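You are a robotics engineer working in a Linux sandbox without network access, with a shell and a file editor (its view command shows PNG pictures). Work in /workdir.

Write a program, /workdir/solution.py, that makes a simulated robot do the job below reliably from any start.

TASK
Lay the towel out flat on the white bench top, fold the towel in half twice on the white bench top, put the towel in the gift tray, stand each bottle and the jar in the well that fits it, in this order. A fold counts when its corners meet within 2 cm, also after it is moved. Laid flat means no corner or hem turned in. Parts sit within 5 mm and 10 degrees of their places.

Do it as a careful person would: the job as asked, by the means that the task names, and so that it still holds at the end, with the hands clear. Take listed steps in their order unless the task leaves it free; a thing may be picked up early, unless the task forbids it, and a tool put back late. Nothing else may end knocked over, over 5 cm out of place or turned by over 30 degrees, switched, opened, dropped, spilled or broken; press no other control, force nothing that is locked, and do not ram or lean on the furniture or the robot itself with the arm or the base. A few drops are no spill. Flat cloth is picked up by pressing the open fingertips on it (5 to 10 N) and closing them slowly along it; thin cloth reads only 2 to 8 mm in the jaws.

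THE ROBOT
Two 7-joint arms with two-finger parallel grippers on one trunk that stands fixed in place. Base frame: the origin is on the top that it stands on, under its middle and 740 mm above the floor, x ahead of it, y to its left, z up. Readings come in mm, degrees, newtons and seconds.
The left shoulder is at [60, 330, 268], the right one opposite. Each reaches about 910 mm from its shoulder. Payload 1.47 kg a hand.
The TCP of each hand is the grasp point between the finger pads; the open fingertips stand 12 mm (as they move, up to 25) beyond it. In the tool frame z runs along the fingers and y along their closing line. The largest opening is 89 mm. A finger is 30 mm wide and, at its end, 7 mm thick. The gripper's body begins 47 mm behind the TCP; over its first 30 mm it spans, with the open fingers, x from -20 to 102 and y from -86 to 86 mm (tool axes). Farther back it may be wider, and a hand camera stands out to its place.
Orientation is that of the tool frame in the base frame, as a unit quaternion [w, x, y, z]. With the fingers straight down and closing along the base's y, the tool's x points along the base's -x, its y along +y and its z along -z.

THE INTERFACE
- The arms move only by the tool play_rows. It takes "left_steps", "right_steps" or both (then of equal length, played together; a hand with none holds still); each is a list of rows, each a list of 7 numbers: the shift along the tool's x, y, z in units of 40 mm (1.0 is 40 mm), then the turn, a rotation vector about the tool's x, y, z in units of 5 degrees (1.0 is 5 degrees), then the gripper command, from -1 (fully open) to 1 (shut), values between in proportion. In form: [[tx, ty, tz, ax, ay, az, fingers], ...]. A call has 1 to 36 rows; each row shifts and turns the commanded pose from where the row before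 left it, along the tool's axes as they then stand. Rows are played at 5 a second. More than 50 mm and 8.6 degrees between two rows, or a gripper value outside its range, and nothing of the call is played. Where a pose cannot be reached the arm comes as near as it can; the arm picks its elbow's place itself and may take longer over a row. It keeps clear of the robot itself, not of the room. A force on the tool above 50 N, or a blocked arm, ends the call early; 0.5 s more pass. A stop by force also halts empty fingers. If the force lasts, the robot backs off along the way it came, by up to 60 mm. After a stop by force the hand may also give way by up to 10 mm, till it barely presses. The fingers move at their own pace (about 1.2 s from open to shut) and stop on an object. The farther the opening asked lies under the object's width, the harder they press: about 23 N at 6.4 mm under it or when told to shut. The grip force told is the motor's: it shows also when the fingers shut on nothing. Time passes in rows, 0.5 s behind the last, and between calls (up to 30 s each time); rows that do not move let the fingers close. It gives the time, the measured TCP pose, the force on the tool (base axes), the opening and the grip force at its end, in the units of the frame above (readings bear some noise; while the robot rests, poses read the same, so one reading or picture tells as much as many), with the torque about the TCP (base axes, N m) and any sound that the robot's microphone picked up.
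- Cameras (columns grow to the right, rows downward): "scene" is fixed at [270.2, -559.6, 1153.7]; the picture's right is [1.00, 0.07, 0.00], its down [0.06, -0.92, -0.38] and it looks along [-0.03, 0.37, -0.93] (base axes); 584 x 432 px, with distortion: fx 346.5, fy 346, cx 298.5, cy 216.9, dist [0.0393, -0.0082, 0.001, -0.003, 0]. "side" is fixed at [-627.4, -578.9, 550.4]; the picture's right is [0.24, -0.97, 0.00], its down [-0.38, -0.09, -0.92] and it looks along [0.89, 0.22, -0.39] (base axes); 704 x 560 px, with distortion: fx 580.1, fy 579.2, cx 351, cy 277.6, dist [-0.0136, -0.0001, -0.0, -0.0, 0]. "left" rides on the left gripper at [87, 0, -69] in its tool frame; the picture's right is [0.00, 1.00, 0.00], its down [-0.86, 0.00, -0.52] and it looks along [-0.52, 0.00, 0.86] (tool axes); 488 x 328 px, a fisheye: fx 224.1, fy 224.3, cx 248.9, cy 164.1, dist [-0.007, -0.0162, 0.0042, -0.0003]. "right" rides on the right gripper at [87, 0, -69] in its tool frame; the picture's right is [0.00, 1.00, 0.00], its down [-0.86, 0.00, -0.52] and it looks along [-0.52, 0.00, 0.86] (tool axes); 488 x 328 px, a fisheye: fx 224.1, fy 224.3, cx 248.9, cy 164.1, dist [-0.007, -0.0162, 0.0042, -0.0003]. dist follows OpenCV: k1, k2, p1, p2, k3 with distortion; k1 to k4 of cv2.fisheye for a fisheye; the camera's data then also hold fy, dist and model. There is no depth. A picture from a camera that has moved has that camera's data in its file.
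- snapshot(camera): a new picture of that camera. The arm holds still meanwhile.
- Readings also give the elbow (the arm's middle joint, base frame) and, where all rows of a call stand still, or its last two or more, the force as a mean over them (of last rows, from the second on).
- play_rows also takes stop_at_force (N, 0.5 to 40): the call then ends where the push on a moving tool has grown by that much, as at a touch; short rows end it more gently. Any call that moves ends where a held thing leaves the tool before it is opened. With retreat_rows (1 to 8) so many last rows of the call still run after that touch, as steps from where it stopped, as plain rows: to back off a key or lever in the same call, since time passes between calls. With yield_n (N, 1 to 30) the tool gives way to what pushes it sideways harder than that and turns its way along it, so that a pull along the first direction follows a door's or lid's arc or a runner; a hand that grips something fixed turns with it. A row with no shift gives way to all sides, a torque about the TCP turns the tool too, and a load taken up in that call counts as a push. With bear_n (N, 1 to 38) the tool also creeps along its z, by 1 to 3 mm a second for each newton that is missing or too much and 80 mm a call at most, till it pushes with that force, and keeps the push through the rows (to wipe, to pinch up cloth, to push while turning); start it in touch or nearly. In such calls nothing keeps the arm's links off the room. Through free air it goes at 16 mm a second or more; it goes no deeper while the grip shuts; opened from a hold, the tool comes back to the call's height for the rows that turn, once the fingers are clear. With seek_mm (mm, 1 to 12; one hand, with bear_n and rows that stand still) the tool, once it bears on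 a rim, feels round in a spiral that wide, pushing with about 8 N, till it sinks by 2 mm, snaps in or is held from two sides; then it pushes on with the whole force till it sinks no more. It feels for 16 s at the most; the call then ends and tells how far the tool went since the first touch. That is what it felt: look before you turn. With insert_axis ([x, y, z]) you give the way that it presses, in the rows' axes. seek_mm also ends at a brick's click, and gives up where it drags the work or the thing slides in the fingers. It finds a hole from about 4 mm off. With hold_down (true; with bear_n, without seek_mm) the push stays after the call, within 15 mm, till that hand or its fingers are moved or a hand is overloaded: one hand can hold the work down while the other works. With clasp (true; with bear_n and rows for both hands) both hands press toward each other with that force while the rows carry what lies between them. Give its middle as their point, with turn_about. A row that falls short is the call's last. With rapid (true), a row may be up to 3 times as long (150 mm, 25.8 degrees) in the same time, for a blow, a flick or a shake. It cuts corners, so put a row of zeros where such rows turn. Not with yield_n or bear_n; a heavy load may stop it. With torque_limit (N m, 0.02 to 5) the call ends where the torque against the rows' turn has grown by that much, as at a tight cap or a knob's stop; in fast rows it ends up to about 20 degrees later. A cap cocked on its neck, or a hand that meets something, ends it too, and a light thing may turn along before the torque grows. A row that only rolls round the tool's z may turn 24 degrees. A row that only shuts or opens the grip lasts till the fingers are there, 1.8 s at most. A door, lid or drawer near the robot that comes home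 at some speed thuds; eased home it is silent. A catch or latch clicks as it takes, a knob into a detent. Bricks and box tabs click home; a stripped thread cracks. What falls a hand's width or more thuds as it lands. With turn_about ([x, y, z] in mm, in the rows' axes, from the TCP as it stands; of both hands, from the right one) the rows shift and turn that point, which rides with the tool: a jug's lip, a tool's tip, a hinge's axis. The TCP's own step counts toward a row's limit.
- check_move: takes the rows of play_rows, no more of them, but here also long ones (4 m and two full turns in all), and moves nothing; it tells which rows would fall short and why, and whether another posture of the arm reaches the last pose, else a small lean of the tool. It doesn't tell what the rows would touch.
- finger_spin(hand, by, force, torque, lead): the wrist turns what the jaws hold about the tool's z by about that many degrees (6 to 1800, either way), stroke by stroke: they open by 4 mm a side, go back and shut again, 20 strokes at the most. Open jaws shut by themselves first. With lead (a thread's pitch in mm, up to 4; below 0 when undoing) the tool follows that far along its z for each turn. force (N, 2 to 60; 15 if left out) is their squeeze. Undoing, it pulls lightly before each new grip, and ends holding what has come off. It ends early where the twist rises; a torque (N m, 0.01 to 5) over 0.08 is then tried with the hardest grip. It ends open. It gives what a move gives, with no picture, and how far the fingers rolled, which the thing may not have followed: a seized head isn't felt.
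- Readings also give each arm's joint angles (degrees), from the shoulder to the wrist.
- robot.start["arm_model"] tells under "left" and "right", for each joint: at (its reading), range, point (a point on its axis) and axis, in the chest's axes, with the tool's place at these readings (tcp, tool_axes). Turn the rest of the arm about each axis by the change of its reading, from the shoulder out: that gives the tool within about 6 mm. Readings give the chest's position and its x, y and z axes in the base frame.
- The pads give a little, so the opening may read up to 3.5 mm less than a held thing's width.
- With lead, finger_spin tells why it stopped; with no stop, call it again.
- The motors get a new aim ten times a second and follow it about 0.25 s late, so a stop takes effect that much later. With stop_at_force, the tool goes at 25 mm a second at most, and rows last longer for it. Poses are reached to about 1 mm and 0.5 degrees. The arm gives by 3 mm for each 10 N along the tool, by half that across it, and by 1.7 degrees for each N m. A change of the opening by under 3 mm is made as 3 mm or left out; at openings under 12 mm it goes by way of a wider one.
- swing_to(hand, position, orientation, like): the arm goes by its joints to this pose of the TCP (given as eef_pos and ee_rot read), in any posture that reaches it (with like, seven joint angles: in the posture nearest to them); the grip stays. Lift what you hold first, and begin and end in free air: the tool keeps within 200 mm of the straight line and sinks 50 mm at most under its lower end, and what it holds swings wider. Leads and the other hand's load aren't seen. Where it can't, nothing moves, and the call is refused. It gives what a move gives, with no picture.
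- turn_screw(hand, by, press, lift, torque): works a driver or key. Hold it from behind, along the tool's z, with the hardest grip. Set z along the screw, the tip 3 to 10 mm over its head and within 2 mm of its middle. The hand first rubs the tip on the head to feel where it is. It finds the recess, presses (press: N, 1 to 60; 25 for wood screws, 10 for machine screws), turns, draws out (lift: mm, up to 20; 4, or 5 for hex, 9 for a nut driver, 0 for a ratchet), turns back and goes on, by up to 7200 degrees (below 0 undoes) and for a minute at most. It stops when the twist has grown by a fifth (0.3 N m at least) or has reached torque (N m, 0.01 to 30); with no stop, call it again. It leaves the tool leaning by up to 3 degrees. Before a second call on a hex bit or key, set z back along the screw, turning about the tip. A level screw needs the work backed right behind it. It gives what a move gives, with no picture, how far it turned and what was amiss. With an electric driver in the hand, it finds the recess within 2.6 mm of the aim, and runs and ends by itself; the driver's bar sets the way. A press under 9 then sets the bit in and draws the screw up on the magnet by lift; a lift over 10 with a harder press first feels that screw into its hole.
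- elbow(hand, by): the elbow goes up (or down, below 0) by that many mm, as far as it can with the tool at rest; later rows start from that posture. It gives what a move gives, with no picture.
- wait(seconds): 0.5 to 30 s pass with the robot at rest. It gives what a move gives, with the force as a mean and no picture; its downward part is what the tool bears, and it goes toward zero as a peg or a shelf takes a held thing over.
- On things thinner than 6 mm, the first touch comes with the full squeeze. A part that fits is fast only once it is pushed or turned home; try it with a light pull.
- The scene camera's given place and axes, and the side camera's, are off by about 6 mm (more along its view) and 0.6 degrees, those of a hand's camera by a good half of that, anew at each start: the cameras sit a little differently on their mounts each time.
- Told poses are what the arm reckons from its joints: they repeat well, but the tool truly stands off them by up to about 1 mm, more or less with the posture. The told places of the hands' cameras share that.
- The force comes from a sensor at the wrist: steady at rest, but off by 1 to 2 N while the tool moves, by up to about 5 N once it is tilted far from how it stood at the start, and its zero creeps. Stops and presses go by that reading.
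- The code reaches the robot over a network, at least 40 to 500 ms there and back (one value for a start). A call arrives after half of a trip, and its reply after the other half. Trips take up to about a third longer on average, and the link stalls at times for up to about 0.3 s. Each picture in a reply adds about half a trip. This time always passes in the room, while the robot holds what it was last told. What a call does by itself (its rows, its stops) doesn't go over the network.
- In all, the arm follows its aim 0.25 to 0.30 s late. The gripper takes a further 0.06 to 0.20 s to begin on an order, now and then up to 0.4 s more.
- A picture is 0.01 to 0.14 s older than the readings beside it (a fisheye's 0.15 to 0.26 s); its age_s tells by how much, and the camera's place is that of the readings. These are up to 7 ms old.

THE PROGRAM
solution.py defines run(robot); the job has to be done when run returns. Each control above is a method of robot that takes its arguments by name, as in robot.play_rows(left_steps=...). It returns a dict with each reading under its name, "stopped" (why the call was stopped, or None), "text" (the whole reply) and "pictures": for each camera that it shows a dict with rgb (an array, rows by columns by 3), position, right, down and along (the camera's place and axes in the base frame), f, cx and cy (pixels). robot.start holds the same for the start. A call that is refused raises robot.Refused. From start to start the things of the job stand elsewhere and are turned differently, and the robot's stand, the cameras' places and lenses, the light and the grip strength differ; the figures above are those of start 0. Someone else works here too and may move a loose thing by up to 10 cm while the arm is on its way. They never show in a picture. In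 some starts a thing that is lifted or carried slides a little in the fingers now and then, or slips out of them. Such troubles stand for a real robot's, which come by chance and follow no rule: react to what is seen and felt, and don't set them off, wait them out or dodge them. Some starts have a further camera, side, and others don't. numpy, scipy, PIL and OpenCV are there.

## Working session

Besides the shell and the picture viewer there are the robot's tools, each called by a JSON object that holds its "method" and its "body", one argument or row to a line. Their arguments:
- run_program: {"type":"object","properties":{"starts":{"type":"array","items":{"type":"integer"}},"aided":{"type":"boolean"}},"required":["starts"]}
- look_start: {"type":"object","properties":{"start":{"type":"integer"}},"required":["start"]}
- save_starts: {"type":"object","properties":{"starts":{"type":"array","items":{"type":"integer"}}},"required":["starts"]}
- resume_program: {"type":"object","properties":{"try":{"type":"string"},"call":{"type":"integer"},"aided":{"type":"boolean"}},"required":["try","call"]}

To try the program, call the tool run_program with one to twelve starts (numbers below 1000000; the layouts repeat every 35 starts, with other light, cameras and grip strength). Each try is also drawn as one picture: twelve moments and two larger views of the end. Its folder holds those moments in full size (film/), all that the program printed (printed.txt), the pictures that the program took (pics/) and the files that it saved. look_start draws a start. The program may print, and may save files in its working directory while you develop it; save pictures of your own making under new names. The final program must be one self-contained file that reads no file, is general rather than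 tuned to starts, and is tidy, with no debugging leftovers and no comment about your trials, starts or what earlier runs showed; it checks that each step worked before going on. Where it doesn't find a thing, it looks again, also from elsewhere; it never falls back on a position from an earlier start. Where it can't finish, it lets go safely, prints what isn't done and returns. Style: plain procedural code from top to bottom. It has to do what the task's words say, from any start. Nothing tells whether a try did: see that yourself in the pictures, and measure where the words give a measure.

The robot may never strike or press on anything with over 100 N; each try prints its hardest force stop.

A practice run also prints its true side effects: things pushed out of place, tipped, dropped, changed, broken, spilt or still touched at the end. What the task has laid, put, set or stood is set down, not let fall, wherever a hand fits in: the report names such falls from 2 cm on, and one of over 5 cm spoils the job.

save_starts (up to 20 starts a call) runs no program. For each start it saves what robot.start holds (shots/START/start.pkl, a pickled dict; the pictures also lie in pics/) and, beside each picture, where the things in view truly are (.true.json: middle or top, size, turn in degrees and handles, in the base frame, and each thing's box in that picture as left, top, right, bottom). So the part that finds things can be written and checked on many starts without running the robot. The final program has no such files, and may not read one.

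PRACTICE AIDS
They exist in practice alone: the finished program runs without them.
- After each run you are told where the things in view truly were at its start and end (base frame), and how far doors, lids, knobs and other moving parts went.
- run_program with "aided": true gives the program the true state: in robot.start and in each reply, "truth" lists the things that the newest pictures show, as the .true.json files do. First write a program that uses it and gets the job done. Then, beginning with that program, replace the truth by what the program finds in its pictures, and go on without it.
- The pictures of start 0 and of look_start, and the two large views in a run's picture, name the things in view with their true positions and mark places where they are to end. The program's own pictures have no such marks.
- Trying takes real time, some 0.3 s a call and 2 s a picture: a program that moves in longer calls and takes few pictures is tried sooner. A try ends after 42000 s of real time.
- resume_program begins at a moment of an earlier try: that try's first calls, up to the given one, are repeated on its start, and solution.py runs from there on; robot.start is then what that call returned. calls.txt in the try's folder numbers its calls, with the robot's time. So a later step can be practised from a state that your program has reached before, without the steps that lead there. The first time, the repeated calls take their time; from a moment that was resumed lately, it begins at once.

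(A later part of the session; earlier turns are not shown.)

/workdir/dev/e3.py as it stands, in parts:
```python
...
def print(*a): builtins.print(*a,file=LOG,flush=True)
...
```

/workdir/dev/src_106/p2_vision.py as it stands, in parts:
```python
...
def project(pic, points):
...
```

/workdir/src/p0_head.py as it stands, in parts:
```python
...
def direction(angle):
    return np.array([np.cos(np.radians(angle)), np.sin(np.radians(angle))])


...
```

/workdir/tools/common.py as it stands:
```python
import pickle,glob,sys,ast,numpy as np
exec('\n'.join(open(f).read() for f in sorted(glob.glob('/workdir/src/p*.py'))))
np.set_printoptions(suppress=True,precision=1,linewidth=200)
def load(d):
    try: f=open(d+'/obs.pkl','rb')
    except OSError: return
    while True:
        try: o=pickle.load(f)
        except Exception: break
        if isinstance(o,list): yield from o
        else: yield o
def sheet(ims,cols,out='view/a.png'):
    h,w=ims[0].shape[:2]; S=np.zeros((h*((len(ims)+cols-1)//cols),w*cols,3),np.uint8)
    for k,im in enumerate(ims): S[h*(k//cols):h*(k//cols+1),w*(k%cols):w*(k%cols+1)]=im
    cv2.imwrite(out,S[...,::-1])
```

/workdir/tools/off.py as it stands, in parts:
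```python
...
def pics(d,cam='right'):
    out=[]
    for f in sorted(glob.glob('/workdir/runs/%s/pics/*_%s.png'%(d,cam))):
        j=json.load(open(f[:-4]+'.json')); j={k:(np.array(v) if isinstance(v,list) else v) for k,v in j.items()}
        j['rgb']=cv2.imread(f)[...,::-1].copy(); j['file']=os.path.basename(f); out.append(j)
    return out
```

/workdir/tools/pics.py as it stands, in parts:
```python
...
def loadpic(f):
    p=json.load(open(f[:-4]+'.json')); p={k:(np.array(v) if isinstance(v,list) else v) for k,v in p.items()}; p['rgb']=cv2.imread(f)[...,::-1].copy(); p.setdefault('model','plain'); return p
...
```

View /workdir/runs/111_start249/film.png

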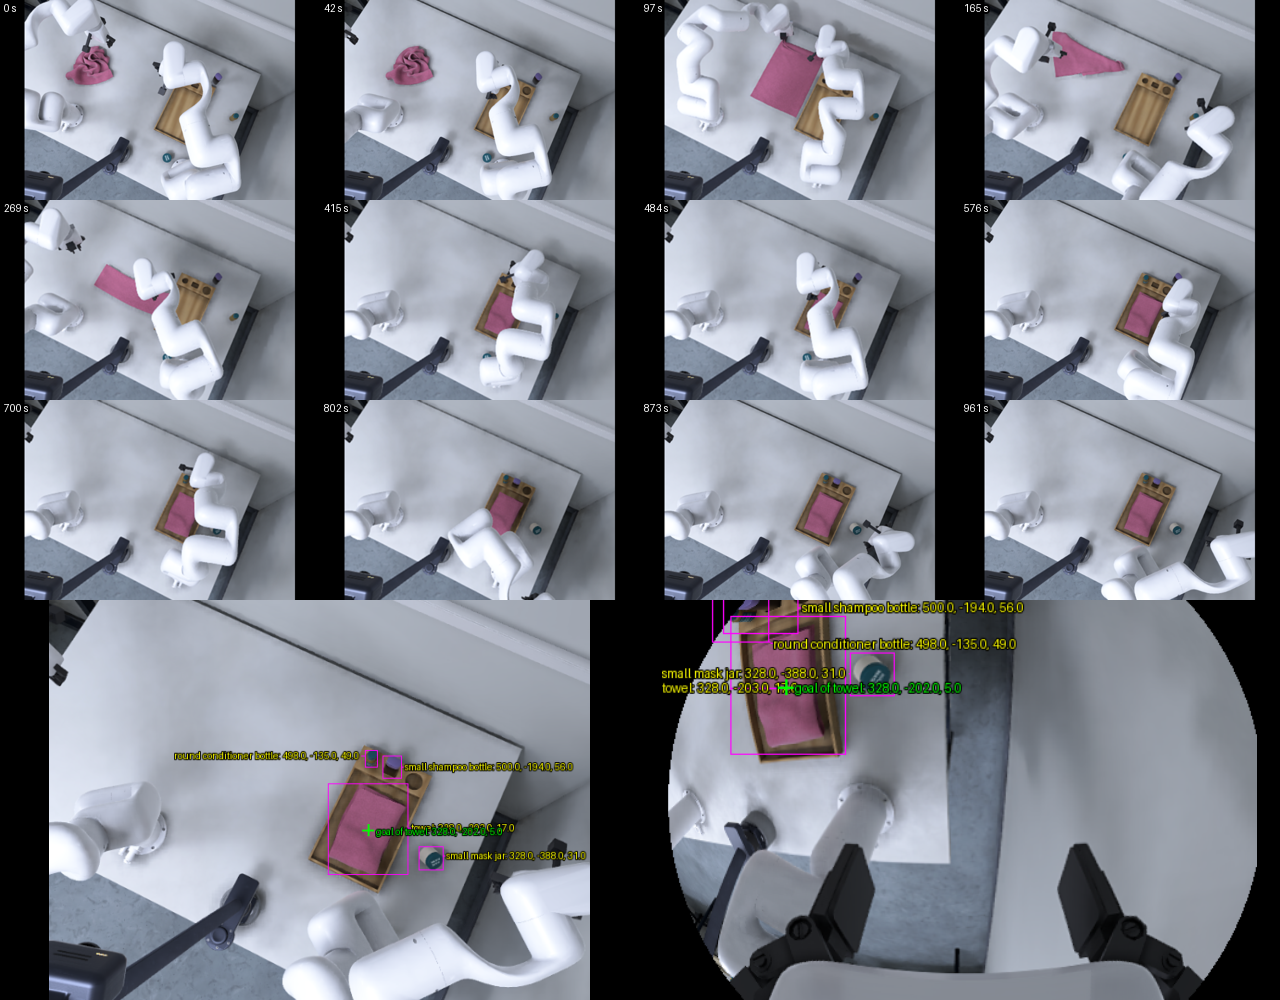

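View /workdir/runs/111_start251/film.png

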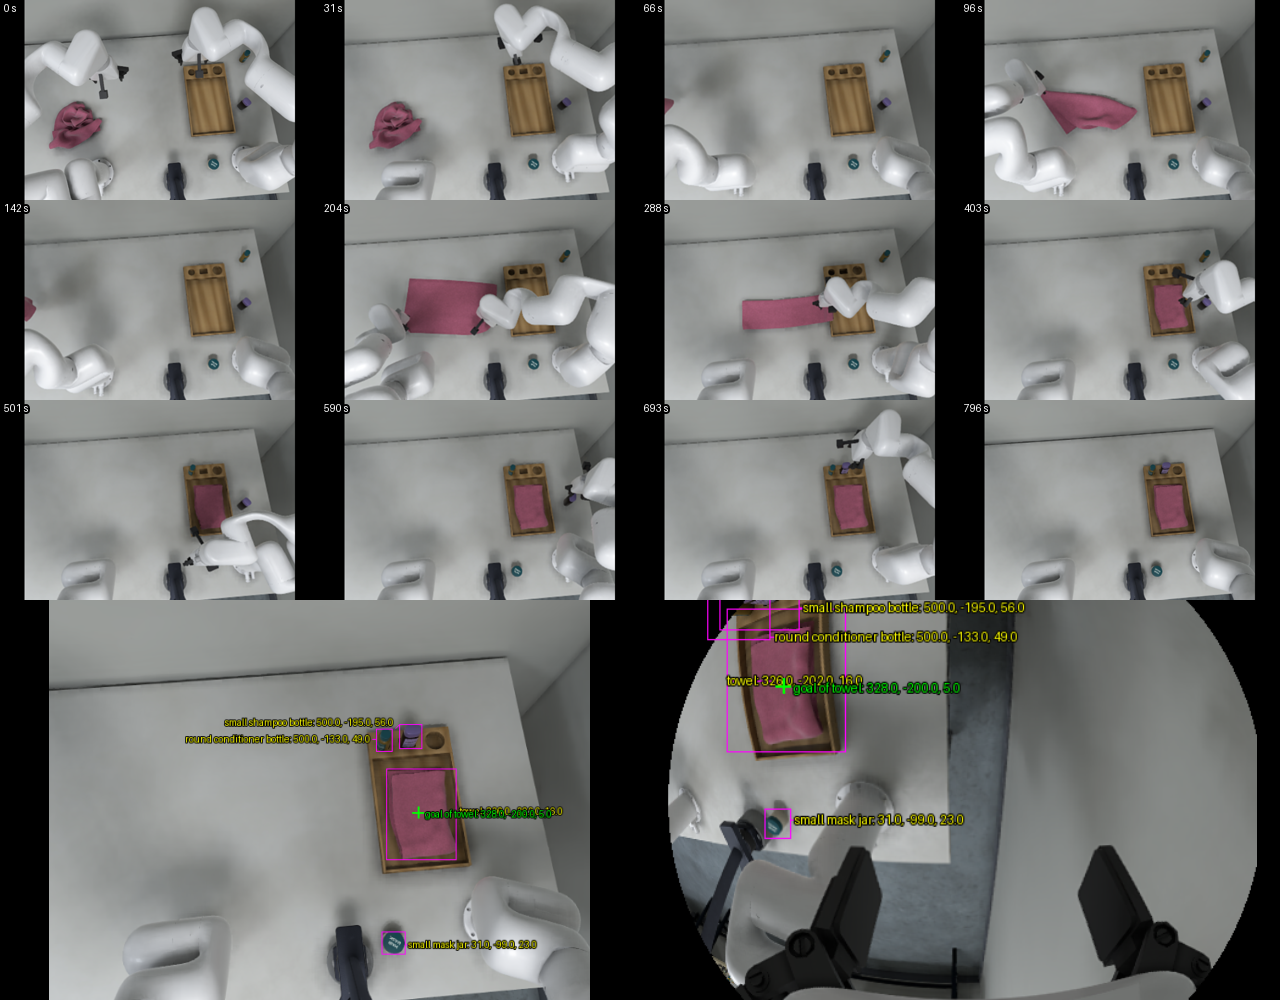

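```bash
cd /workdir; ls runs/111_start249 runs/111_start251; ls runs/111_start249/pics | wc -l; tail -5 runs/111_start251/calls.txt | cut -c1-300; cat tools/calls.py; cat tools/pics.py; cat dev/hooks.py | head -150
```

```text
runs/111_start249:
calls.txt
film
film.png
pics
printed.txt
solution.py

runs/111_start251:
calls.txt
film
film.png
pics
printed.txt
solution.py
280
404 790.4 s play_rows
405 791.8 s play_rows
406 793.6 s elbow
407 794.7 s play_rows
408 795.8 s play_rows
import pickle,sys,numpy as np
from PIL import Image,ImageDraw
d=sys.argv[1]; calls=[int(c) for c in sys.argv[2:]]
O=[]; f=open(d+'/obs.pkl','rb')
while True:
    try: O.append(pickle.load(f))
    except EOFError: break
ims=[]
for o in O:
    if o['call'] in calls:
        im=Image.fromarray(o['cam']['rgb']); ImageDraw.Draw(im).text((2,2),str(o['call']),fill='yellow'); ims.append(im)
W=Image.new('RGB',(488*min(3,len(ims)),328*((len(ims)+2)//3)))
for k,im in enumerate(ims): W.paste(im,(488*(k%3),328*(k//3)))
W.save('view/a.png')
# pics.py rundir [first last] [cols size R]: top views of the hand pictures of any run (no hooks needed)
exec(open('/workdir/tools/common.py').read())
import json,os
def loadpic(f):
    p=json.load(open(f[:-4]+'.json')); p={k:(np.array(v) if isinstance(v,list) else v) for k,v in p.items()}; p['rgb']=cv2.imread(f)[...,::-1].copy(); p.setdefault('model','plain'); return p
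def flat_info(towel):
    corners=[c for c in corners_of(towel) if abs(c["angle"]-90)<25]
    s='n%d ang %s area %.3f'%(len(corners),[int(c['angle']) for c in corners_of(towel)],towel['area']/TOWEL_LONG/TOWEL_SHORT)
    if len(corners)==4:
        tips=np.array([c['tip'] for c in corners]); sides=np.linalg.norm(np.roll(tips,-1,0)-tips,axis=1)
        s+=' sides %s astray %.1f'%(np.int32(sides),max(abs(cv2.pointPolygonTest(tips.astype(np.float32),tuple(p),True)) for p in towel['outline'][::5]))
    return s
if __name__=='__main__':
    d=sys.argv[1]; a=[int(v) for v in sys.argv[2:]]; a+=[22,9999,6,250,290][len(a):]; first,last,cols,sz,R=a
    ims=[]
    for f in sorted(glob.glob(d+'/pics/*_right.png')+glob.glob(d+'/pics/*_left.png'),key=lambda f:int(os.path.basename(f).split('_')[0])):
        n=int(os.path.basename(f).split('_')[0])
        if not first<=n<=last: continue
        pic=loadpic(f); c=pic['position'][:2]; t=towel_in(pic,c)
        if t is None: continue
        c=t['centre']; r=R if pic['position'][2]>350 else R*0.6; mm=2*r/sz
        im=sample(pic,balanced(pic),grid(c,r,mm),3.)[:sz,:sz]; im=np.ascontiguousarray(np.clip(im*215,0,255).astype(np.uint8).transpose(1,0,2)[::-1,::-1])
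        px=lambda q:(int((c[1]+r-q[1])/mm),int((c[0]+r-q[0])/mm))
        if pic['position'][2]>420:
            for q in corners_of(t):
                if q['likeness']>0.08: cv2.putText(im,'%d'%(q['likeness']*10),px(q['tip']-22*direction(q['inward'])+[-8,8]),0,0.4,(0,0,0),1)
            print(n,bool(lies_flat(t)),t['whole'],flat_info(t))
        cv2.putText(im,str(n),(2,12),0,0.42,(0,0,255),1); ims.append(im)
    sheet(ims,cols)
# ---- practice-only logging
import pickle, builtins, time as _time
np.set_printoptions(suppress=True,linewidth=220,precision=1)
LOG=open('log.txt','w'); OBS=[]; T0=_time.time(); JL=open('joints.txt','w')
def log(*a): builtins.print(*a,file=LOG,flush=True)
def truth(name,r=None):
    for t in (r or known['last']).get('truth',[]):
        if t['name']==name: return t
def brief(h): return '%s %s gap %.1f/%.0fN F%s'%(h[0],np.round(pose_of(h)[:4]).astype(int).tolist(),gap_of(h),known['reading'][h+'_finger_force'],np.round(force_on(h)).astype(int).tolist())
def now(): return '[c%d %.0fs]'%(known.get('calls',0),known['reading']['time'])
class Counted:
    def __init__(s,r): s.r=r; s.start=r.start; s.Refused=r.Refused
    def __getattr__(s,n):
        f=getattr(s.r,n)
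        def g(**k):
            known['calls']=known.get('calls',0)+1; out=f(**k); known['last']=out if n not in ('swing_to','elbow') else known.get('last',out)
            if 'right_joint angles' in out: builtins.print(known['calls'],n[:5],'%.0fs'%out['time'],'real %.0f'%(_time.time()-T0),*[(h[0],np.int32(out[h+'_eef_pos']).tolist(),np.int32(out[h+'_joint angles']).tolist()) for h in HANDS],'wall',[int(min(999,wall_distance(out[h+'_elbow']))) for h in HANDS],file=JL,flush=True)
            if out.get('stopped') and 'as much as was asked' not in out['stopped']: log('   STOP',now(),out['stopped'][:150])
            if 'short' in out['text'] and n!='check_move': log('   SHORT',now(),[l for l in out['text'].split('\n') if 'short' in l][0][:200])
            return out
        return g
def record(cam,name,tag,**more):
    OBS.append(dict(cam=cam,truth=truth('towel'),all=known['last'].get('truth'),tag=tag,name=name,call=known.get('calls',0),poses={h:pose_of(h) for h in HANDS},**more))
    with open('obs.pkl','ab') as f: pickle.dump(OBS[-1],f)
def tw():
    t=truth('towel'); return t and (np.int32(t['own_corners']).tolist(),t['lies_open'],t['top_z'])
def wrap_fn(name,after):
    if name not in globals(): return
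    f=globals()[name]
    def g(*a,**k):
        out=f(*a,**k); after(out,*a,**k); return out
    globals()[name]=g
def _look(out,*a,**k):
    record(out['picture'],'hand','top',centre=out['centre'])
    log(now(),'#%d look'%(len(OBS)-1),'area %.2f'%(out['area']/TOWEL_LONG/TOWEL_SHORT),out['whole'],tw())
wrap_fn('look_at_towel',_look)
def _pinch(out,grips,*a,**k):
    log(now(),' pinch',out,*[brief(h) for h in grips])
    with open('grips.pkl','ab') as f: pickle.dump((len(OBS)-1,grips),f)
wrap_fn('pinch',_pinch)
wrap_fn('pull_taut',lambda out,*a,**k: log(now(),' span %.0f'%out,*[brief(h) for h in HANDS]))
def _lg(hands,*a,**k):
    log(now(),' let_go',*[brief(h) for h in hands]); return _let_go(hands,*a,**k)
_let_go=let_go; let_go=_lg
def shot(c,tag):
    cam=picture(c); record(cam,c,tag); log(now(),'#%d'%(len(OBS)-1),tag,tw()); return cam
def begin_aided(robot):
    robot=Counted(robot); r=robot.start
    known.update(robot=robot,reading=r,last=r,gap={h:(r[h+'_finger_gap'] if r[h+'_finger_gap']>15 else 0) for h in HANDS},places={},mount={})
    b=truth('white bench top'); known['bench']=np.array([*b['top'][:2],b['yaw']+90])
    known['tray']=np.array([*to_base(known['bench'],40,-350),b['yaw']+90])
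def begin_plain(robot):
    robot=Counted(robot); r=robot.start
    known.update(robot=robot,reading=r,last=r,gap={h:(r[h+'_finger_gap'] if r[h+'_finger_gap']>15 else 0) for h in HANDS},places={},mount={},missed=[],containers={})
TN={"shampoo bottle":'small shampoo bottle',"conditioner bottle":'round conditioner bottle',"jar":'small mask jar'}
def tpos(name):
    t=truth(TN.get(name,name)); return t and (t['centre'],t['yaw'],t['tilt'])
def f1(v): return None if v is None else np.round(np.asarray(v,float),1).tolist()
wrap_fn('look_at_tray',lambda out,*a,**k: log(now(),'tray',f1(known['tray']),tpos('gift tray')))
wrap_fn('calibrate_right_camera',lambda out,*a,**k: log(now(),'mount',np.round(known['mount']['right'],2).tolist(),f1(out[:,:2])))
wrap_fn('look_at_container',lambda out,name,*a,**k: (record(lastpic(),'right','cont',what=name),log(now(),'look',name,out and (f1(out['frame']),out['floor'],out['lying'],f1(out.get('lean',0))),tpos(name))))
wrap_fn('take_container',lambda out,name,*a,**k: log(now(),'take',name,out and (f1(out['grip']),f1(out['width']),out['seat'],'m',f1(out['margin']),'ahead',f1(out['ahead'])),brief('right')))
wrap_fn('seat_container',lambda out,name,*a,**k: log(now(),'seat',name,out,brief('right')))
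wrap_fn('set_aside',lambda out,name,plan: log(now(),'ASIDE',name,f1(plan['spare']),tpos(name)))
wrap_fn('draw_from_tray',lambda out,name: log(now(),'DRAW',name,tpos(name)))
wrap_fn('look_at_well',lambda out,name,*a,**k: log(now(),'well',name,out,f1(well_of(name)),tpos(name)))
wrap_fn('reachable',lambda out,*a,**k: out or log(now(),'NOT reachable',known['last']['text'][:300].replace('\n',' ')))
_set_fingers=set_fingers
def set_fingers(gaps,rows=3):
    if known.get('verbose'): log(now(),'  fingers',*[brief(h) for h in gaps],'z %.1f'%pose_of('right')[2])
    return _set_fingers(gaps,rows)
def guarded(f):
    try: f()
    except Exception:
        import traceback; log(now(),traceback.format_exc()[-900:])
def tcorners():
    t=truth('towel')
    if not t: return None
    c=np.array(t['own_corners']); al,ac=to_frame(known['tray'],c); return np.round(np.column_stack([al,ac,c[:,2]])).astype(int).tolist()
def tspread():
    t=truth('towel')
    if not t: return None
    c=np.array(t['own_corners'])[:,:2]; return round(np.linalg.norm(c[:,None]-c,axis=-1).max())
def _even(out,o):
    if len(o):
        w=[np.ptp(o[abs(o[:,1]-s)<3,0]) for s in o[:,1].max()-np.arange(20,300,20) if (abs(o[:,1]-s)<3).any()]
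        log(now(),'strip',out,'len %.0f w %.0f..%.0f'%(np.ptp(o[:,1]),min(w),max(w)),tcorners())
wrap_fn('strip_is_even',_even)
wrap_fn('look_from_right',lambda out,point,*a: record(lastpic(),'hand','top',centre=np.array(point)))
wrap_fn('plan_first_fold',lambda out,*a: log(now(),'plan1',out and (f1(out[0]['frame']),f1(list(out[0]['yaws'].values())),out[0]['splay'],f1(to_frame(known['tray'],out[1]['right'][-1]))),tcorners()))
wrap_fn('end_on_rim',lambda out,*a: log(now(),'end',f1(out),f1(known['tray']),tcorners()))
wrap_fn('press_and_slide',lambda out,a,*r: log(now(),' slide',f1(a[-1]-a[0]),tcorners(),tspread()))
wrap_fn('take_end',lambda out,*a: log(now(),'take_end',out,brief('right'),tcorners()))
wrap_fn('plan_landing',lambda out,*a: log(now(),'landing',f1(out)))
wrap_fn('fold_second',lambda out,*a: log(now(),'FOLD2',tcorners(),tspread()))
wrap_fn('gather',lambda out,*a: log(now(),'gather',out,brief('right'),tcorners(),tspread()))
wrap_fn('draw_into_tray',lambda out,*a: log(now(),'CARRY',out,tcorners(),tspread()))
def _packet(out,point,toward,z,*a):
    pic=lastpic(); record(pic,'hand','top',centre=np.array(point)); t=towel_in(pic,point,330,z); tt=truth('towel')
    if t: r=cv2.minAreaRect(t['outline'].astype(np.float32)); log(now(),'packet',out is not None,f1(to_frame(known['tray'],t['centre'])),f1(sorted(r[1])),'fill %.2f'%(t['area']/np.prod(r[1])),None if out is None else f1(out[2]),'true',tt and f1(to_frame(known['tray'],np.array(tt['centre']))),tspread())
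wrap_fn('look_at_packet',_packet)
def lastpic(): return known['pic']
wrap_fn('picture',lambda out,*a: known.update(pic=out))
wrap_fn('survey',lambda out: open('known.txt','w').write(repr(dict(tray=known['tray'].tolist(),bench=known['bench'].tolist(),mount=known['mount']['right'].tolist(),wells={k:[float(x) for x in v] for k,v in known['wells'].items()}))))
def restore(robot,K):
    begin_plain(robot); known.update(tray=np.array(K['tray']),bench=np.array(K['bench']),mount={'right':np.array(K['mount'])},wells=K['wells']); open('known.txt','w').write(repr(K))
def _stag(out,pic,packet,z):
    record(lastpic(),'right','corner',packet=packet,z=z,tray=known['tray']); log(now(),'#%d stagger'%(len(OBS)-1),f1(out),prel(packet))
def prel(packet):
    t=truth('towel')
    if not t: return None
    c=np.array(t['own_corners']); c=c[np.argsort(c[:,2])]; a,b=to_frame(packet,c); return [[round(a[k]-a[0]),round(b[k]-b[0]),round(c[k,2])] for k in range(4)],tspread()
wrap_fn('stagger_in',_stag)
wrap_fn('pack_towel',lambda out: log(now(),'PACK',out,tspread()))
wrap_fn('fetch',lambda out,*a: log(now(),'fetch'))
wrap_fn('clear_hands',lambda out: log(now(),'clear_hands'))
_see=see_through
def see_through(step,tries):
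    def logged():
        try: return step()
        except Exception:
            import traceback; log(now(),traceback.format_exc()[-700:]); raise
    return _see(logged,min(tries,known.get('tries',TRIES)))
TRIES=1
_run=run
def run(robot):
    robot=Counted(robot)
    guarded(lambda: _run(robot))
wrap_fn('unwind',lambda out,h: abs(known['reading'][h+'_joint angles'][2])>=30 and log(now(),'STILL WOUND',h,known['reading'][h+'_joint angles']))

wrap_fn('landing_way',lambda out,*a: sys._getframe(2).f_code.co_name=='fold_second' and (record(lastpic(),'hand','top',centre=to_base(known['tray'],a[0],a[1]-60)),log(now(),'aim',f1(a),tcorners())))
import sys
wrap_fn('cap_depth',lambda out,pic,name: log(now(),'capd',name,out))
_cap_in=cap_in
def cap_in(pic,name,near,*a,**k):
    out=_cap_in(pic,name,near,*a,**k)
    if sys._getframe(1).f_code.co_name=='stands_upright': log(now(),'parallax',name,None if out is None else '%.1f'%np.linalg.norm(out[:2]-near))
    return out
```

```bash
cd /workdir && cat tools/common.py; python3 - <<'P'
import glob,json,os
for s in (249,251):
    print(s)
    for f in sorted(glob.glob(f'runs/111_start{s}/pics/*.json')):
        p=json.load(open(f)); n=int(os.path.basename(f).split('_')[0])
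        if n>28: print(os.path.basename(f)[:-5],[round(v) for v in p['position']],end='; ')
    print()
P
```

```text
import pickle,glob,sys,ast,numpy as np
exec('\n'.join(open(f).read() for f in sorted(glob.glob('/workdir/src/p*.py'))))
np.set_printoptions(suppress=True,precision=1,linewidth=200)
def load(d):
    try: f=open(d+'/obs.pkl','rb')
    except OSError: return
    while True:
        try: o=pickle.load(f)
        except Exception: break
        if isinstance(o,list): yield from o
        else: yield o
def sheet(ims,cols,out='view/a.png'):
    h,w=ims[0].shape[:2]; S=np.zeros((h*((len(ims)+cols-1)//cols),w*cols,3),np.uint8)
    for k,im in enumerate(ims): S[h*(k//cols):h*(k//cols+1),w*(k%cols):w*(k%cols+1)]=im
    cv2.imwrite(out,S[...,::-1])
249
030_right [500, -197, 236]; 035_right [361, -199, 234]; 037_right [382, -199, 341]; 038_scene [44, -209, 1440]; 044_left [348, 388, 491]; 075_right [421, 60, 491]; 103_left [398, 242, 490]; 132_left [419, 160, 490]; 135_left [425, 145, 490]; 158_right [332, 87, 400]; 162_right [351, -114, 320]; 171_right [357, -113, 321]; 178_right [415, -27, 299]; 185_right [319, 92, 331]; 187_right [252, 216, 211]; 201_right [327, -164, 330]; 209_right [330, -200, 330]; 221_right [330, -202, 330]; 230_right [329, -201, 331]; 233_right [436, -133, 211]; 235_right [379, -202, 339]; 236_scene [44, -209, 1440]; 238_right [578, -274, 303]; 239_scene [44, -209, 1440]; 242_right [363, -400, 430]; 243_scene [44, -209, 1440]; 245_right [359, -141, 430]; 248_right [122, -195, 247]; 249_scene [44, -209, 1440]; 252_right [427, -437, 289]; 254_right [427, -450, 288]; 260_right [510, -472, 204]; 265_right [511, -473, 126]; 270_right [573, -155, 169]; 272_right [529, -221, 170]; 279_right [381, -203, 340]; 281_right [498, -135, 294]; 286_right [84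, -226, 247]; 296_right [110, -123, 122]; 301_right [110, -122, 84]; 306_right [491, -180, 200]; 311_right [122, -195, 247]; 312_scene [44, -209, 1440]; 314_right [464, -232, 272]; 316_right [439, -242, 272]; 318_right [440, -244, 272]; 328_right [527, -244, 128]; 338_right [332, -386, 246]; 339_scene [44, -209, 1440]; 341_right [361, -402, 431]; 343_right [322, -399, 246]; 344_scene [44, -209, 1440]; 348_right [361, -141, 431]; 351_right [170, -292, 430]; 353_right [324, -398, 247]; 355_right [532, -351, 430]; 357_right [321, -401, 246]; 359_right [329, -380, 246]; 360_scene [44, -209, 1440]; 369_right [142, -142, 432]; 374_right [323, -405, 246]; 378_right [331, -384, 246]; 382_right [359, 149, 430]; 396_right [-57, -333, 431]; 408_right [576, -285, 303]; 417_right [619, -209, 219]; 421_right [617, -209, 144]; 424_right [576, -170, 187]; 426_right [529, -108, 188]; 433_right [382, -201, 340]; 435_right [500, -194, 307]; 443_right [381, -202, 341]; 445_right [382, -203, 341]; 447_right [501, -194, 307]; 448_scene [44, -209, 1440]; 450_right [360, -401, 430]; 452_right [323, -398, 246]; 453_scene [44, -209, 1440]; 455_right [324, -386, 247]; 457_right [359, -142, 430]; 459_right [317, -406, 247]; 461_right [327, -388, 246]; 463_right [170, -292, 430]; 466_right [323, -399, 246]; 470_right [531, -350, 430]; 472_right [318, -403, 247]; 474_right [330, -384, 246]; 475_scene [44, -209, 1440]; 477_right [323, -386, 246]; 480_right [140, -143, 431]; 483_right [323, -404, 247]; 485_right [331, -383, 247]; 488_right [360, 148, 430]; 503_right [-58, -334, 431]; 515_right [381, -203, 339]; 518_right [498, -134, 293]; 528_right [380, -202, 340]; 530_right [381, -202, 340]; 532_right [500, -195, 308]; 534_scene [44, -209, 1440]; 536_right [361, -401, 431]; 538_right [322, -397, 246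]; 541_scene [44, -209, 1440]; 543_right [324, -385, 246]; 545_right [360, -143, 432]; 547_right [319, -406, 245]; 549_right [381, -201, 341]; 551_right [500, -135, 293]; 553_right [323, -397, 246]; 554_scene [44, -209, 1440]; 556_right [323, -386, 246]; 558_right [363, -400, 430]; 560_right [323, -397, 246]; 561_scene [44, -209, 1440]; 563_right [323, -386, 246]; 565_right [360, -141, 431]; 567_right [318, -406, 245]; 569_right [331, -387, 246]; 571_right [170, -292, 430]; 573_right [325, -399, 246]; 575_right [530, -348, 430]; 577_right [318, -402, 246]; 579_right [330, -384, 246]; 580_scene [44, -209, 1440]; 582_right [324, -386, 246]; 585_right [142, -142, 431]; 588_right [331, -384, 247]; 591_right [358, 148, 431]; 604_right [-58, -334, 430]; 
251
030_right [387, -195, 341]; 031_scene [62, 52, 1135]; 037_left [300, 451, 491]; 055_left [317, 200, 491]; 072_left [320, 201, 490]; 088_left [321, 201, 490]; 120_left [399, 200, 491]; 122_left [359, 184, 515]; 125_left [359, 180, 515]; 149_right [331, 95, 401]; 152_right [350, -113, 320]; 159_right [414, -28, 299]; 167_right [317, 77, 330]; 169_right [249, 209, 211]; 182_right [329, -165, 330]; 190_right [328, -199, 330]; 201_right [328, -199, 330]; 210_right [329, -200, 330]; 213_right [435, -135, 211]; 215_right [380, -200, 340]; 216_scene [62, 52, 1135]; 219_right [314, -352, 303]; 220_scene [62, 52, 1135]; 225_right [64, -173, 247]; 226_scene [62, 52, 1135]; 229_right [562, -406, 289]; 231_right [555, -404, 289]; 239_right [640, -428, 205]; 244_right [640, -427, 126]; 248_right [575, -153, 169]; 250_right [530, -222, 168]; 257_right [380, -200, 340]; 260_right [500, -135, 293]; 267_right [55, -176, 246]; 275_right [134, -99, 123]; 283_right [55, -177, 247]; 285_right [32, -98, 246]; 291_right [311, -353, 302]; 295_right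 [383, -306, 218]; 299_right [384, -306, 143]; 304_right [575, -170, 187]; 314_right [330, -386, 303]; 316_right [329, -384, 302]; 320_right [413, -403, 220]; 325_right [414, -403, 143]; 329_right [574, -218, 187]; 331_right [531, -281, 188]; 337_right [381, -200, 340]; 341_right [500, -194, 307]; 348_right [33, -99, 247]; 350_right [32, -99, 246]; 352_right [33, -100, 246]; 354_right [32, -99, 247]; 366_right [380, -199, 341]; 368_right [381, -201, 341]; 370_right [500, -195, 308]; 376_right [32, -99, 247]; 382_right [381, -200, 341]; 385_right [501, -133, 293]; 391_right [32, -99, 246]; 393_right [32, -99, 246]; 395_right [32, -100, 246]; 397_right [33, -99, 246]; 399_right [32, -99, 248]; 401_right [32, -100, 246]; 413_right [382, -201, 340]; 415_right [380, -200, 341]; 417_right [500, -194, 307]; 423_right [32, -99, 246]; 429_right [380, -200, 340]; 431_right [501, -132, 293]; 438_right [32, -100, 246]; 440_right [31, -99, 246]; 442_right [32, -98, 246]; 444_right [33, -100, 246]; 446_right [32, -99, 247]; 448_right [32, -99, 246]; 
```

```bash
cd /workdir && cat > tools/raw.py <<'P'
# raw.py rundir cols n n n ...: raw hand pictures
import sys,glob,cv2,numpy as np
d=sys.argv[1]; cols=int(sys.argv[2]); ims=[]
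for n in sys.argv[3:]:
    f=glob.glob(d+'/pics/%03d_*.png'%int(n))[0]; im=cv2.resize(cv2.imread(f),(488,328)); cv2.putText(im,n,(2,14),0,0.5,(0,255,255),1); ims.append(im)
S=np.zeros((328*((len(ims)+cols-1)//cols),488*cols,3),np.uint8)
for k,im in enumerate(ims): S[328*(k//cols):328*(k//cols+1),488*(k%cols):488*(k%cols+1)]=im
cv2.imwrite('view/a.png',S)
P
python3 tools/raw.py runs/111_start249 3 296 301 306 314 318 328 338 343 359
```

```text
(no output)
```

View /workdir/view/a.png

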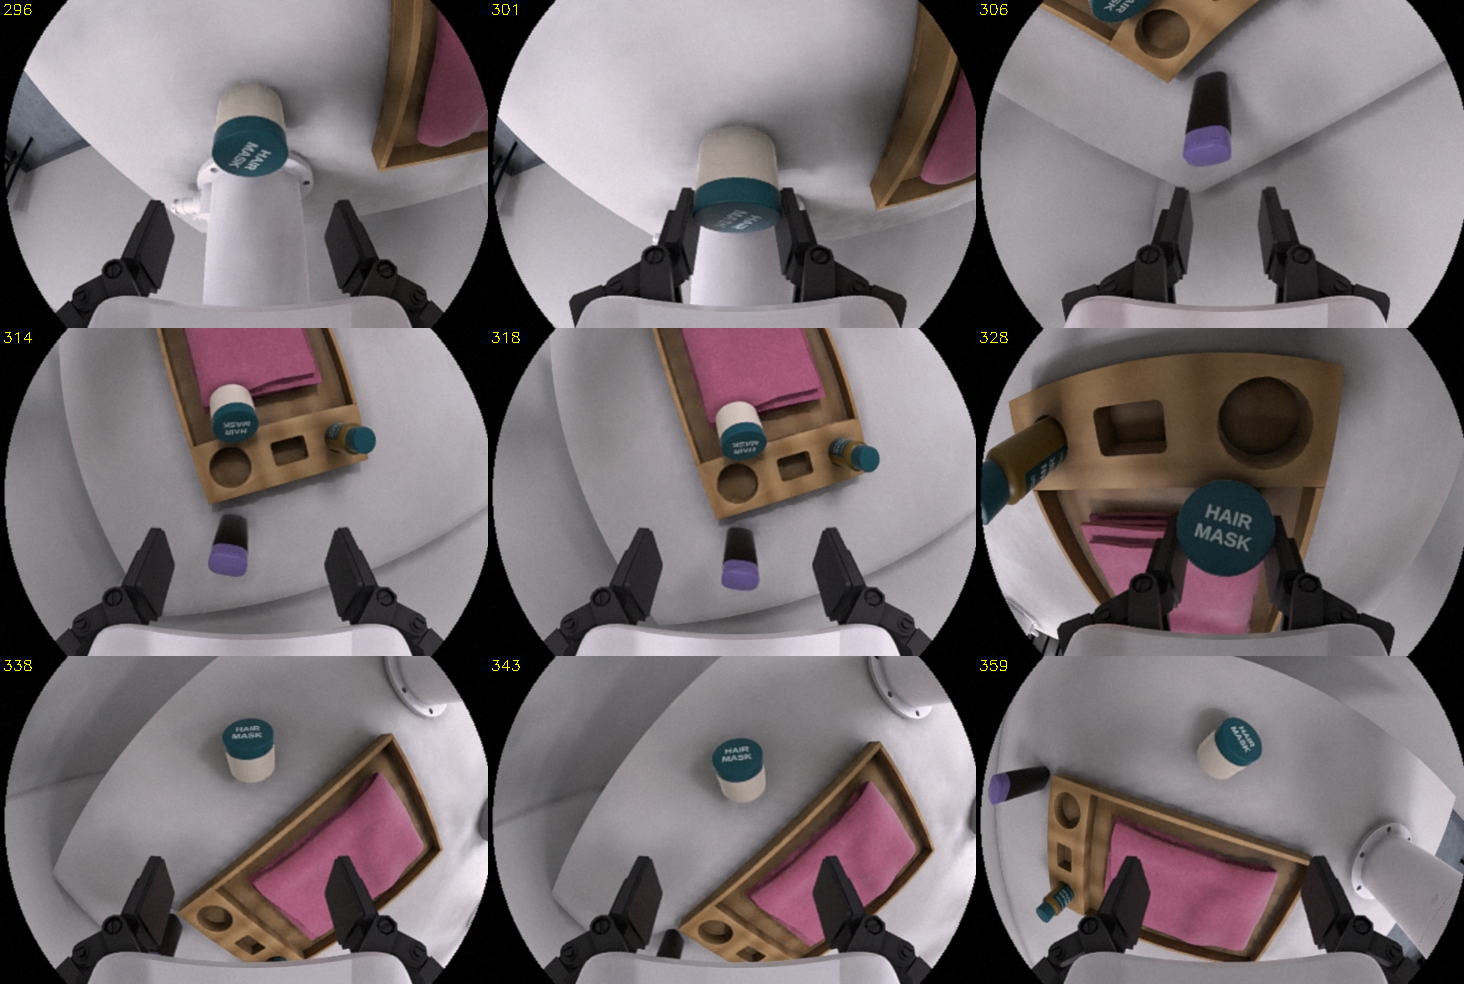

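```bash
cd /workdir; python3 tools/raw.py runs/111_start251 3 267 275 283 285 304 314; python3 - <<'P'
import cv2,numpy as np
a=cv2.imread('/workdir/view/a.png'); s=cv2.imread('/workdir/start0/pics/000_side.png'); 
s=cv2.resize(s,None,fx=1.2,fy=1.2); S=np.zeros((s.shape[0],a.shape[1],3),np.uint8); S[:,:s.shape[1]]=s
cv2.imwrite('/workdir/view/a.png',np.vstack([a,S]))
P
ls shots | tr '\n' ' '; cat dev/conly.py; cat dev/drop.py; cat dev/lean.py; cat dev/ontowel.py
```

```text
0 1 10 11 12 13 14 15 16 17 18 19 2 20 21 22 23 24 25 26 27 28 29 3 30 31 32 33 34 4 5 6 7 8 9 def pack_towel(): return True
TRIES=2
def pack_towel():
    look_at_tray()
    for name in reversed(CONTAINERS): find_container(name)
    rng=np.random.default_rng(int(abs(known['tray'][1])))
    for k,name in enumerate(CONTAINERS):
        if not find_container(name): continue
        plans=plans_for(name)
        plan=plans and take_container(name,plans)
        if not plan: continue
        p=pose_of('right'); side=-1 if k!=2 else 1
        q=pose(to_base(known['tray'],(70,-40,0)[k],(-185,-180,300)[k]),p[2]-(0,10,0)[k],0)
        q[3]=unwound('right',q,known['tray'][2]+rng.uniform(-25,25)+(60,0,0)[k]); travel({'right':q},height=p[2])
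        go({'right':[q+[0,0,0,0,(-20,-20,-45)[k],0]]}); set_fingers({'right':70},2)
        known['reading']=known['robot'].wait(seconds=2); find_container(name)
    log('---- dropped'); known['containers']={}
    return True
TRIES=2
def pack_towel(): return True
TRIES=1
_carry=carry; DONE=set()
def carry(name,plan,stops):
    if sys._getframe(1).f_code.co_name=='seat_container' and len(stops)==1 and name not in DONE:
        DONE.add(name); rng=np.random.default_rng(int(abs(known['tray'][1])*10)+len(DONE))
        p=stops[-1].copy(); off=rng.uniform(3,12)*direction(rng.uniform(0,360)); p[:2]+=off
        _carry(name,plan,[p]); g=known['gap']['right']; set_fingers({'right':75},2)
        go({'right':[at_height(pose_of('right'),190)]}); set_fingers({'right':g},4); pic=picture('right')
        log(now(),'INJECT',name,f1(off),tpos(name)); return
    _carry(name,plan,stops)
_carry=carry; DONE=set()
def carry(name,plan,stops):
    if sys._getframe(1).f_code.co_name=='seat_container' and len(stops)==1 and name not in DONE and name in WHO:
        DONE.add(name); al,ac,tilt=WHO[name]
        p=stops[-1].copy(); p[:2]+=al*direction(known['tray'][2])+ac*direction(known['tray'][2]+90)
        _carry(name,plan,[p]); p=pose_of('right')
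        R=Rotation.from_rotvec([*(-tilt*direction(known['tray'][2]+90)),0],degrees=True).as_matrix()
        foot=p[:3]-[0,0,plan['hold']]; y,pi,r=Rotation.from_matrix(R@tool_axes(p[3:])).as_euler('ZYX',degrees=True)
        go({'right':[np.array([*(foot+R@[0,0,plan['hold']]),p[3]+wrap(y-p[3]),-pi,wrap(r-180)])]})
        g=known['gap']['right']; set_fingers({'right':88},2)
        go({'right':[at_height(pose_of('right'),200)]}); set_fingers({'right':g},4); pic=picture('right')
        log(now(),'INJECT',name,tpos(name),tcorners(),tspread()); return
    _carry(name,plan,stops)
wrap_fn('transfer',lambda out,name,*a: log(now(),'  towel',tcorners(),tspread()))
TRIES=3
```

View /workdir/view/a.png

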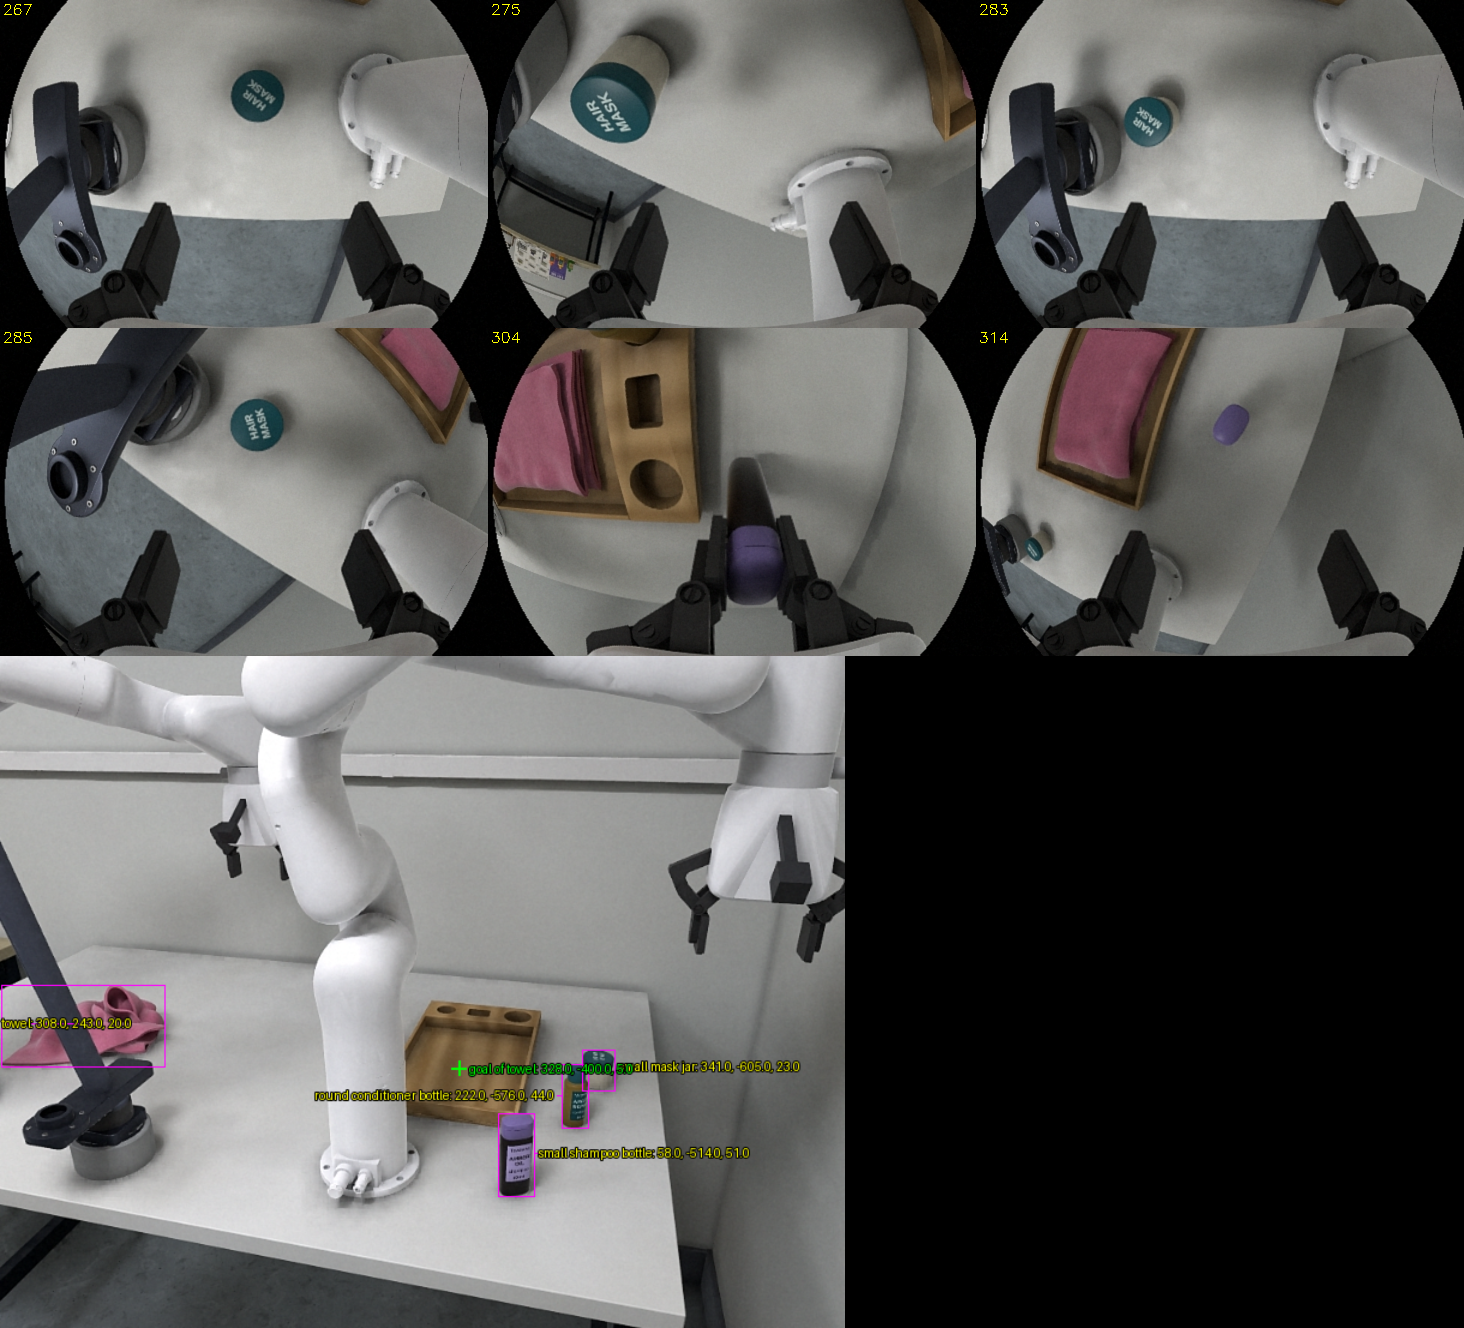

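```bash
cd /workdir && cat tools/sweep.py | head -40; cat shots/4/pics/000_scene.true.json | head -c 1500; python3 - <<'P'
exec(open('/workdir/tools/pics.py').read().split("if __name__")[0])
ims=[]
for f in ('runs/111_start251/pics/267_right.png','runs/111_start251/pics/285_right.png','start0/pics/000_side.png'):
    pic=loadpic(f); im=cv2.resize(pic['rgb'],None,fx=2,fy=2); im=np.clip(im*1.5,0,255).astype(np.uint8)
    def line(P,c):
        uv=project(pic,np.array(P,float))*2+0.5; cv2.polylines(im,[np.int32(uv)],False,c,1)
    t=np.arange(0,361,10)
    for z in (0,50): line(np.column_stack([50*direction(t).T,np.full(len(t),z)]),(255,0,0))
    rect=[(55,25),(55,-25),(-115,-25),(-115,25),(55,25)]
    line(np.vstack([np.linspace([*a,120],[*b,120],8) for a,b in zip(rect,rect[1:])]),(0,255,0))
    line(np.linspace([-10,0,120],[-140,0,500],20),(255,255,0))
    ims.append(im[:656,:488] if 'right' in f else im[250:906,:488])
sheet(ims,3)
P
```

```text
import glob,time,numpy as np
exec('\n'.join(open(f).read() for f in sorted(glob.glob('src/p*.py'))))
np.set_printoptions(suppress=True,precision=0)
for tray in [(360,-600,0),(360,-400,0),(360,-300,0),(360,-250,0),(360,-200,0),(360,-150,0),(310,-550,0),(260,-500,0),(607,-382,45),(537,-311,45)]:
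    known.clear(); known.update(places={},tray=np.array(tray,float)); known['bench']=np.array([*to_base(tray,-40,350),tray[2]])
    t0=time.time(); f=place_for(TOWEL_LONG,TOWEL_SHORT)
    o=resampled(outline_of(f,440,272)[[0,1,3,2]]); p=plan_first_fold(o)
    print(tray,'place',f,place_for(272.,440.),place_for(540,200),'park',parked('left')[[0,1,3]],parked('right')[[0,1,3]])
    if p is None: print('   NO FOLD'); continue
    along=to_frame(known['tray'],p[1]['right'][-1])[0]-68
    far,tilt=plan_landing(along,RIM_INSIDE+TOWEL_LONG-30)
    m_land=way_margin({'right':sum(landing_way(along,far,tilt),[])})
    m_take=way_margin({"right":[jaws_at(along,TRAY_SIDE+1,z) for z in (29,130)]})
    pk=in_tray(along,far-110,90); pt=to_base(pk,GATHER_INSET-110,GATHER_INSET-70); g=pose(pt,36,unwound('right',pt,pk[2]-135)); goal=to_base(known['tray'],-48,-30)
    m_drag=way_margin({'right':[g,pose(goal,46,unwound('right',goal,heading(goal-pt)+20))]})
    print('   along %.0f splay %d m_fold %.0f far %.0f tilt %d m_land %.0f m_take %.0f m_drag %.0f'%(along,p[0]['splay'],way_margin(p[1]),far,tilt,m_land,m_take,m_drag),'%.1fs'%(time.time()-t0))
{"time_s": 0.0, "things": [{"name": "towel", "centre": [363.0, 371.0, 19.0], "corners": [[382.0, 467.0, 3.0], [225.0, 452.0, 3.0], [351.0, 237.0, 4.0], [471.0, 392.0, 15.0]], "top_z": 87.0, "own_corners": [[389.0, 316.0, 3.0], [444.0, 416.0, 3.0], [225.0, 452.0, 3.0], [351.0, 237.0, 4.0]], "lies_open": 0.33, "box": [335, 121, 401, 179]}, {"name": "white bench top", "top": [320.0, 150.0, 0.0], "size": [1280.0, 800.0], "yaw": -90.0}, {"name": "tray", "top": [328.0, -200.0, 5.0], "size": [193.0, 274.0], "yaw": -90.0}, {"name": "round conditioner bottle", "centre": [426.0, -450.0, 44.0], "size": [32.0, 32.0, 88.0], "yaw": 12.0, "tilt": 0, "foot_top_z":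 [0.0, 88.0], "box": [268, 377, 281, 390]}, {"name": "small shampoo bottle", "centre": [576.0, -286.0, 51.0], "size": [38.0, 26.0, 102.0], "yaw": 63.0, "tilt": 0, "foot_top_z": [0.0, 102.0], "box": [340, 345, 357, 360]}, {"name": "small mask jar", "centre": [82.0, -226.0, 23.0], "size": [46.0, 46.0, 46.0], "yaw": -134.0, "tilt": 0, "foot_top_z": [0.0, 46.0], "box": [202, 252, 219, 270]}, {"name": "gift tray", "centre": [360.0, -200.0, 13.0], "size": [205.0, 350.0, 26.0], "yaw": -90.0, "tilt": 0, "foot_top_z": [0.0, 26.0], "box": [226, 240, 360, 353]}]}
```

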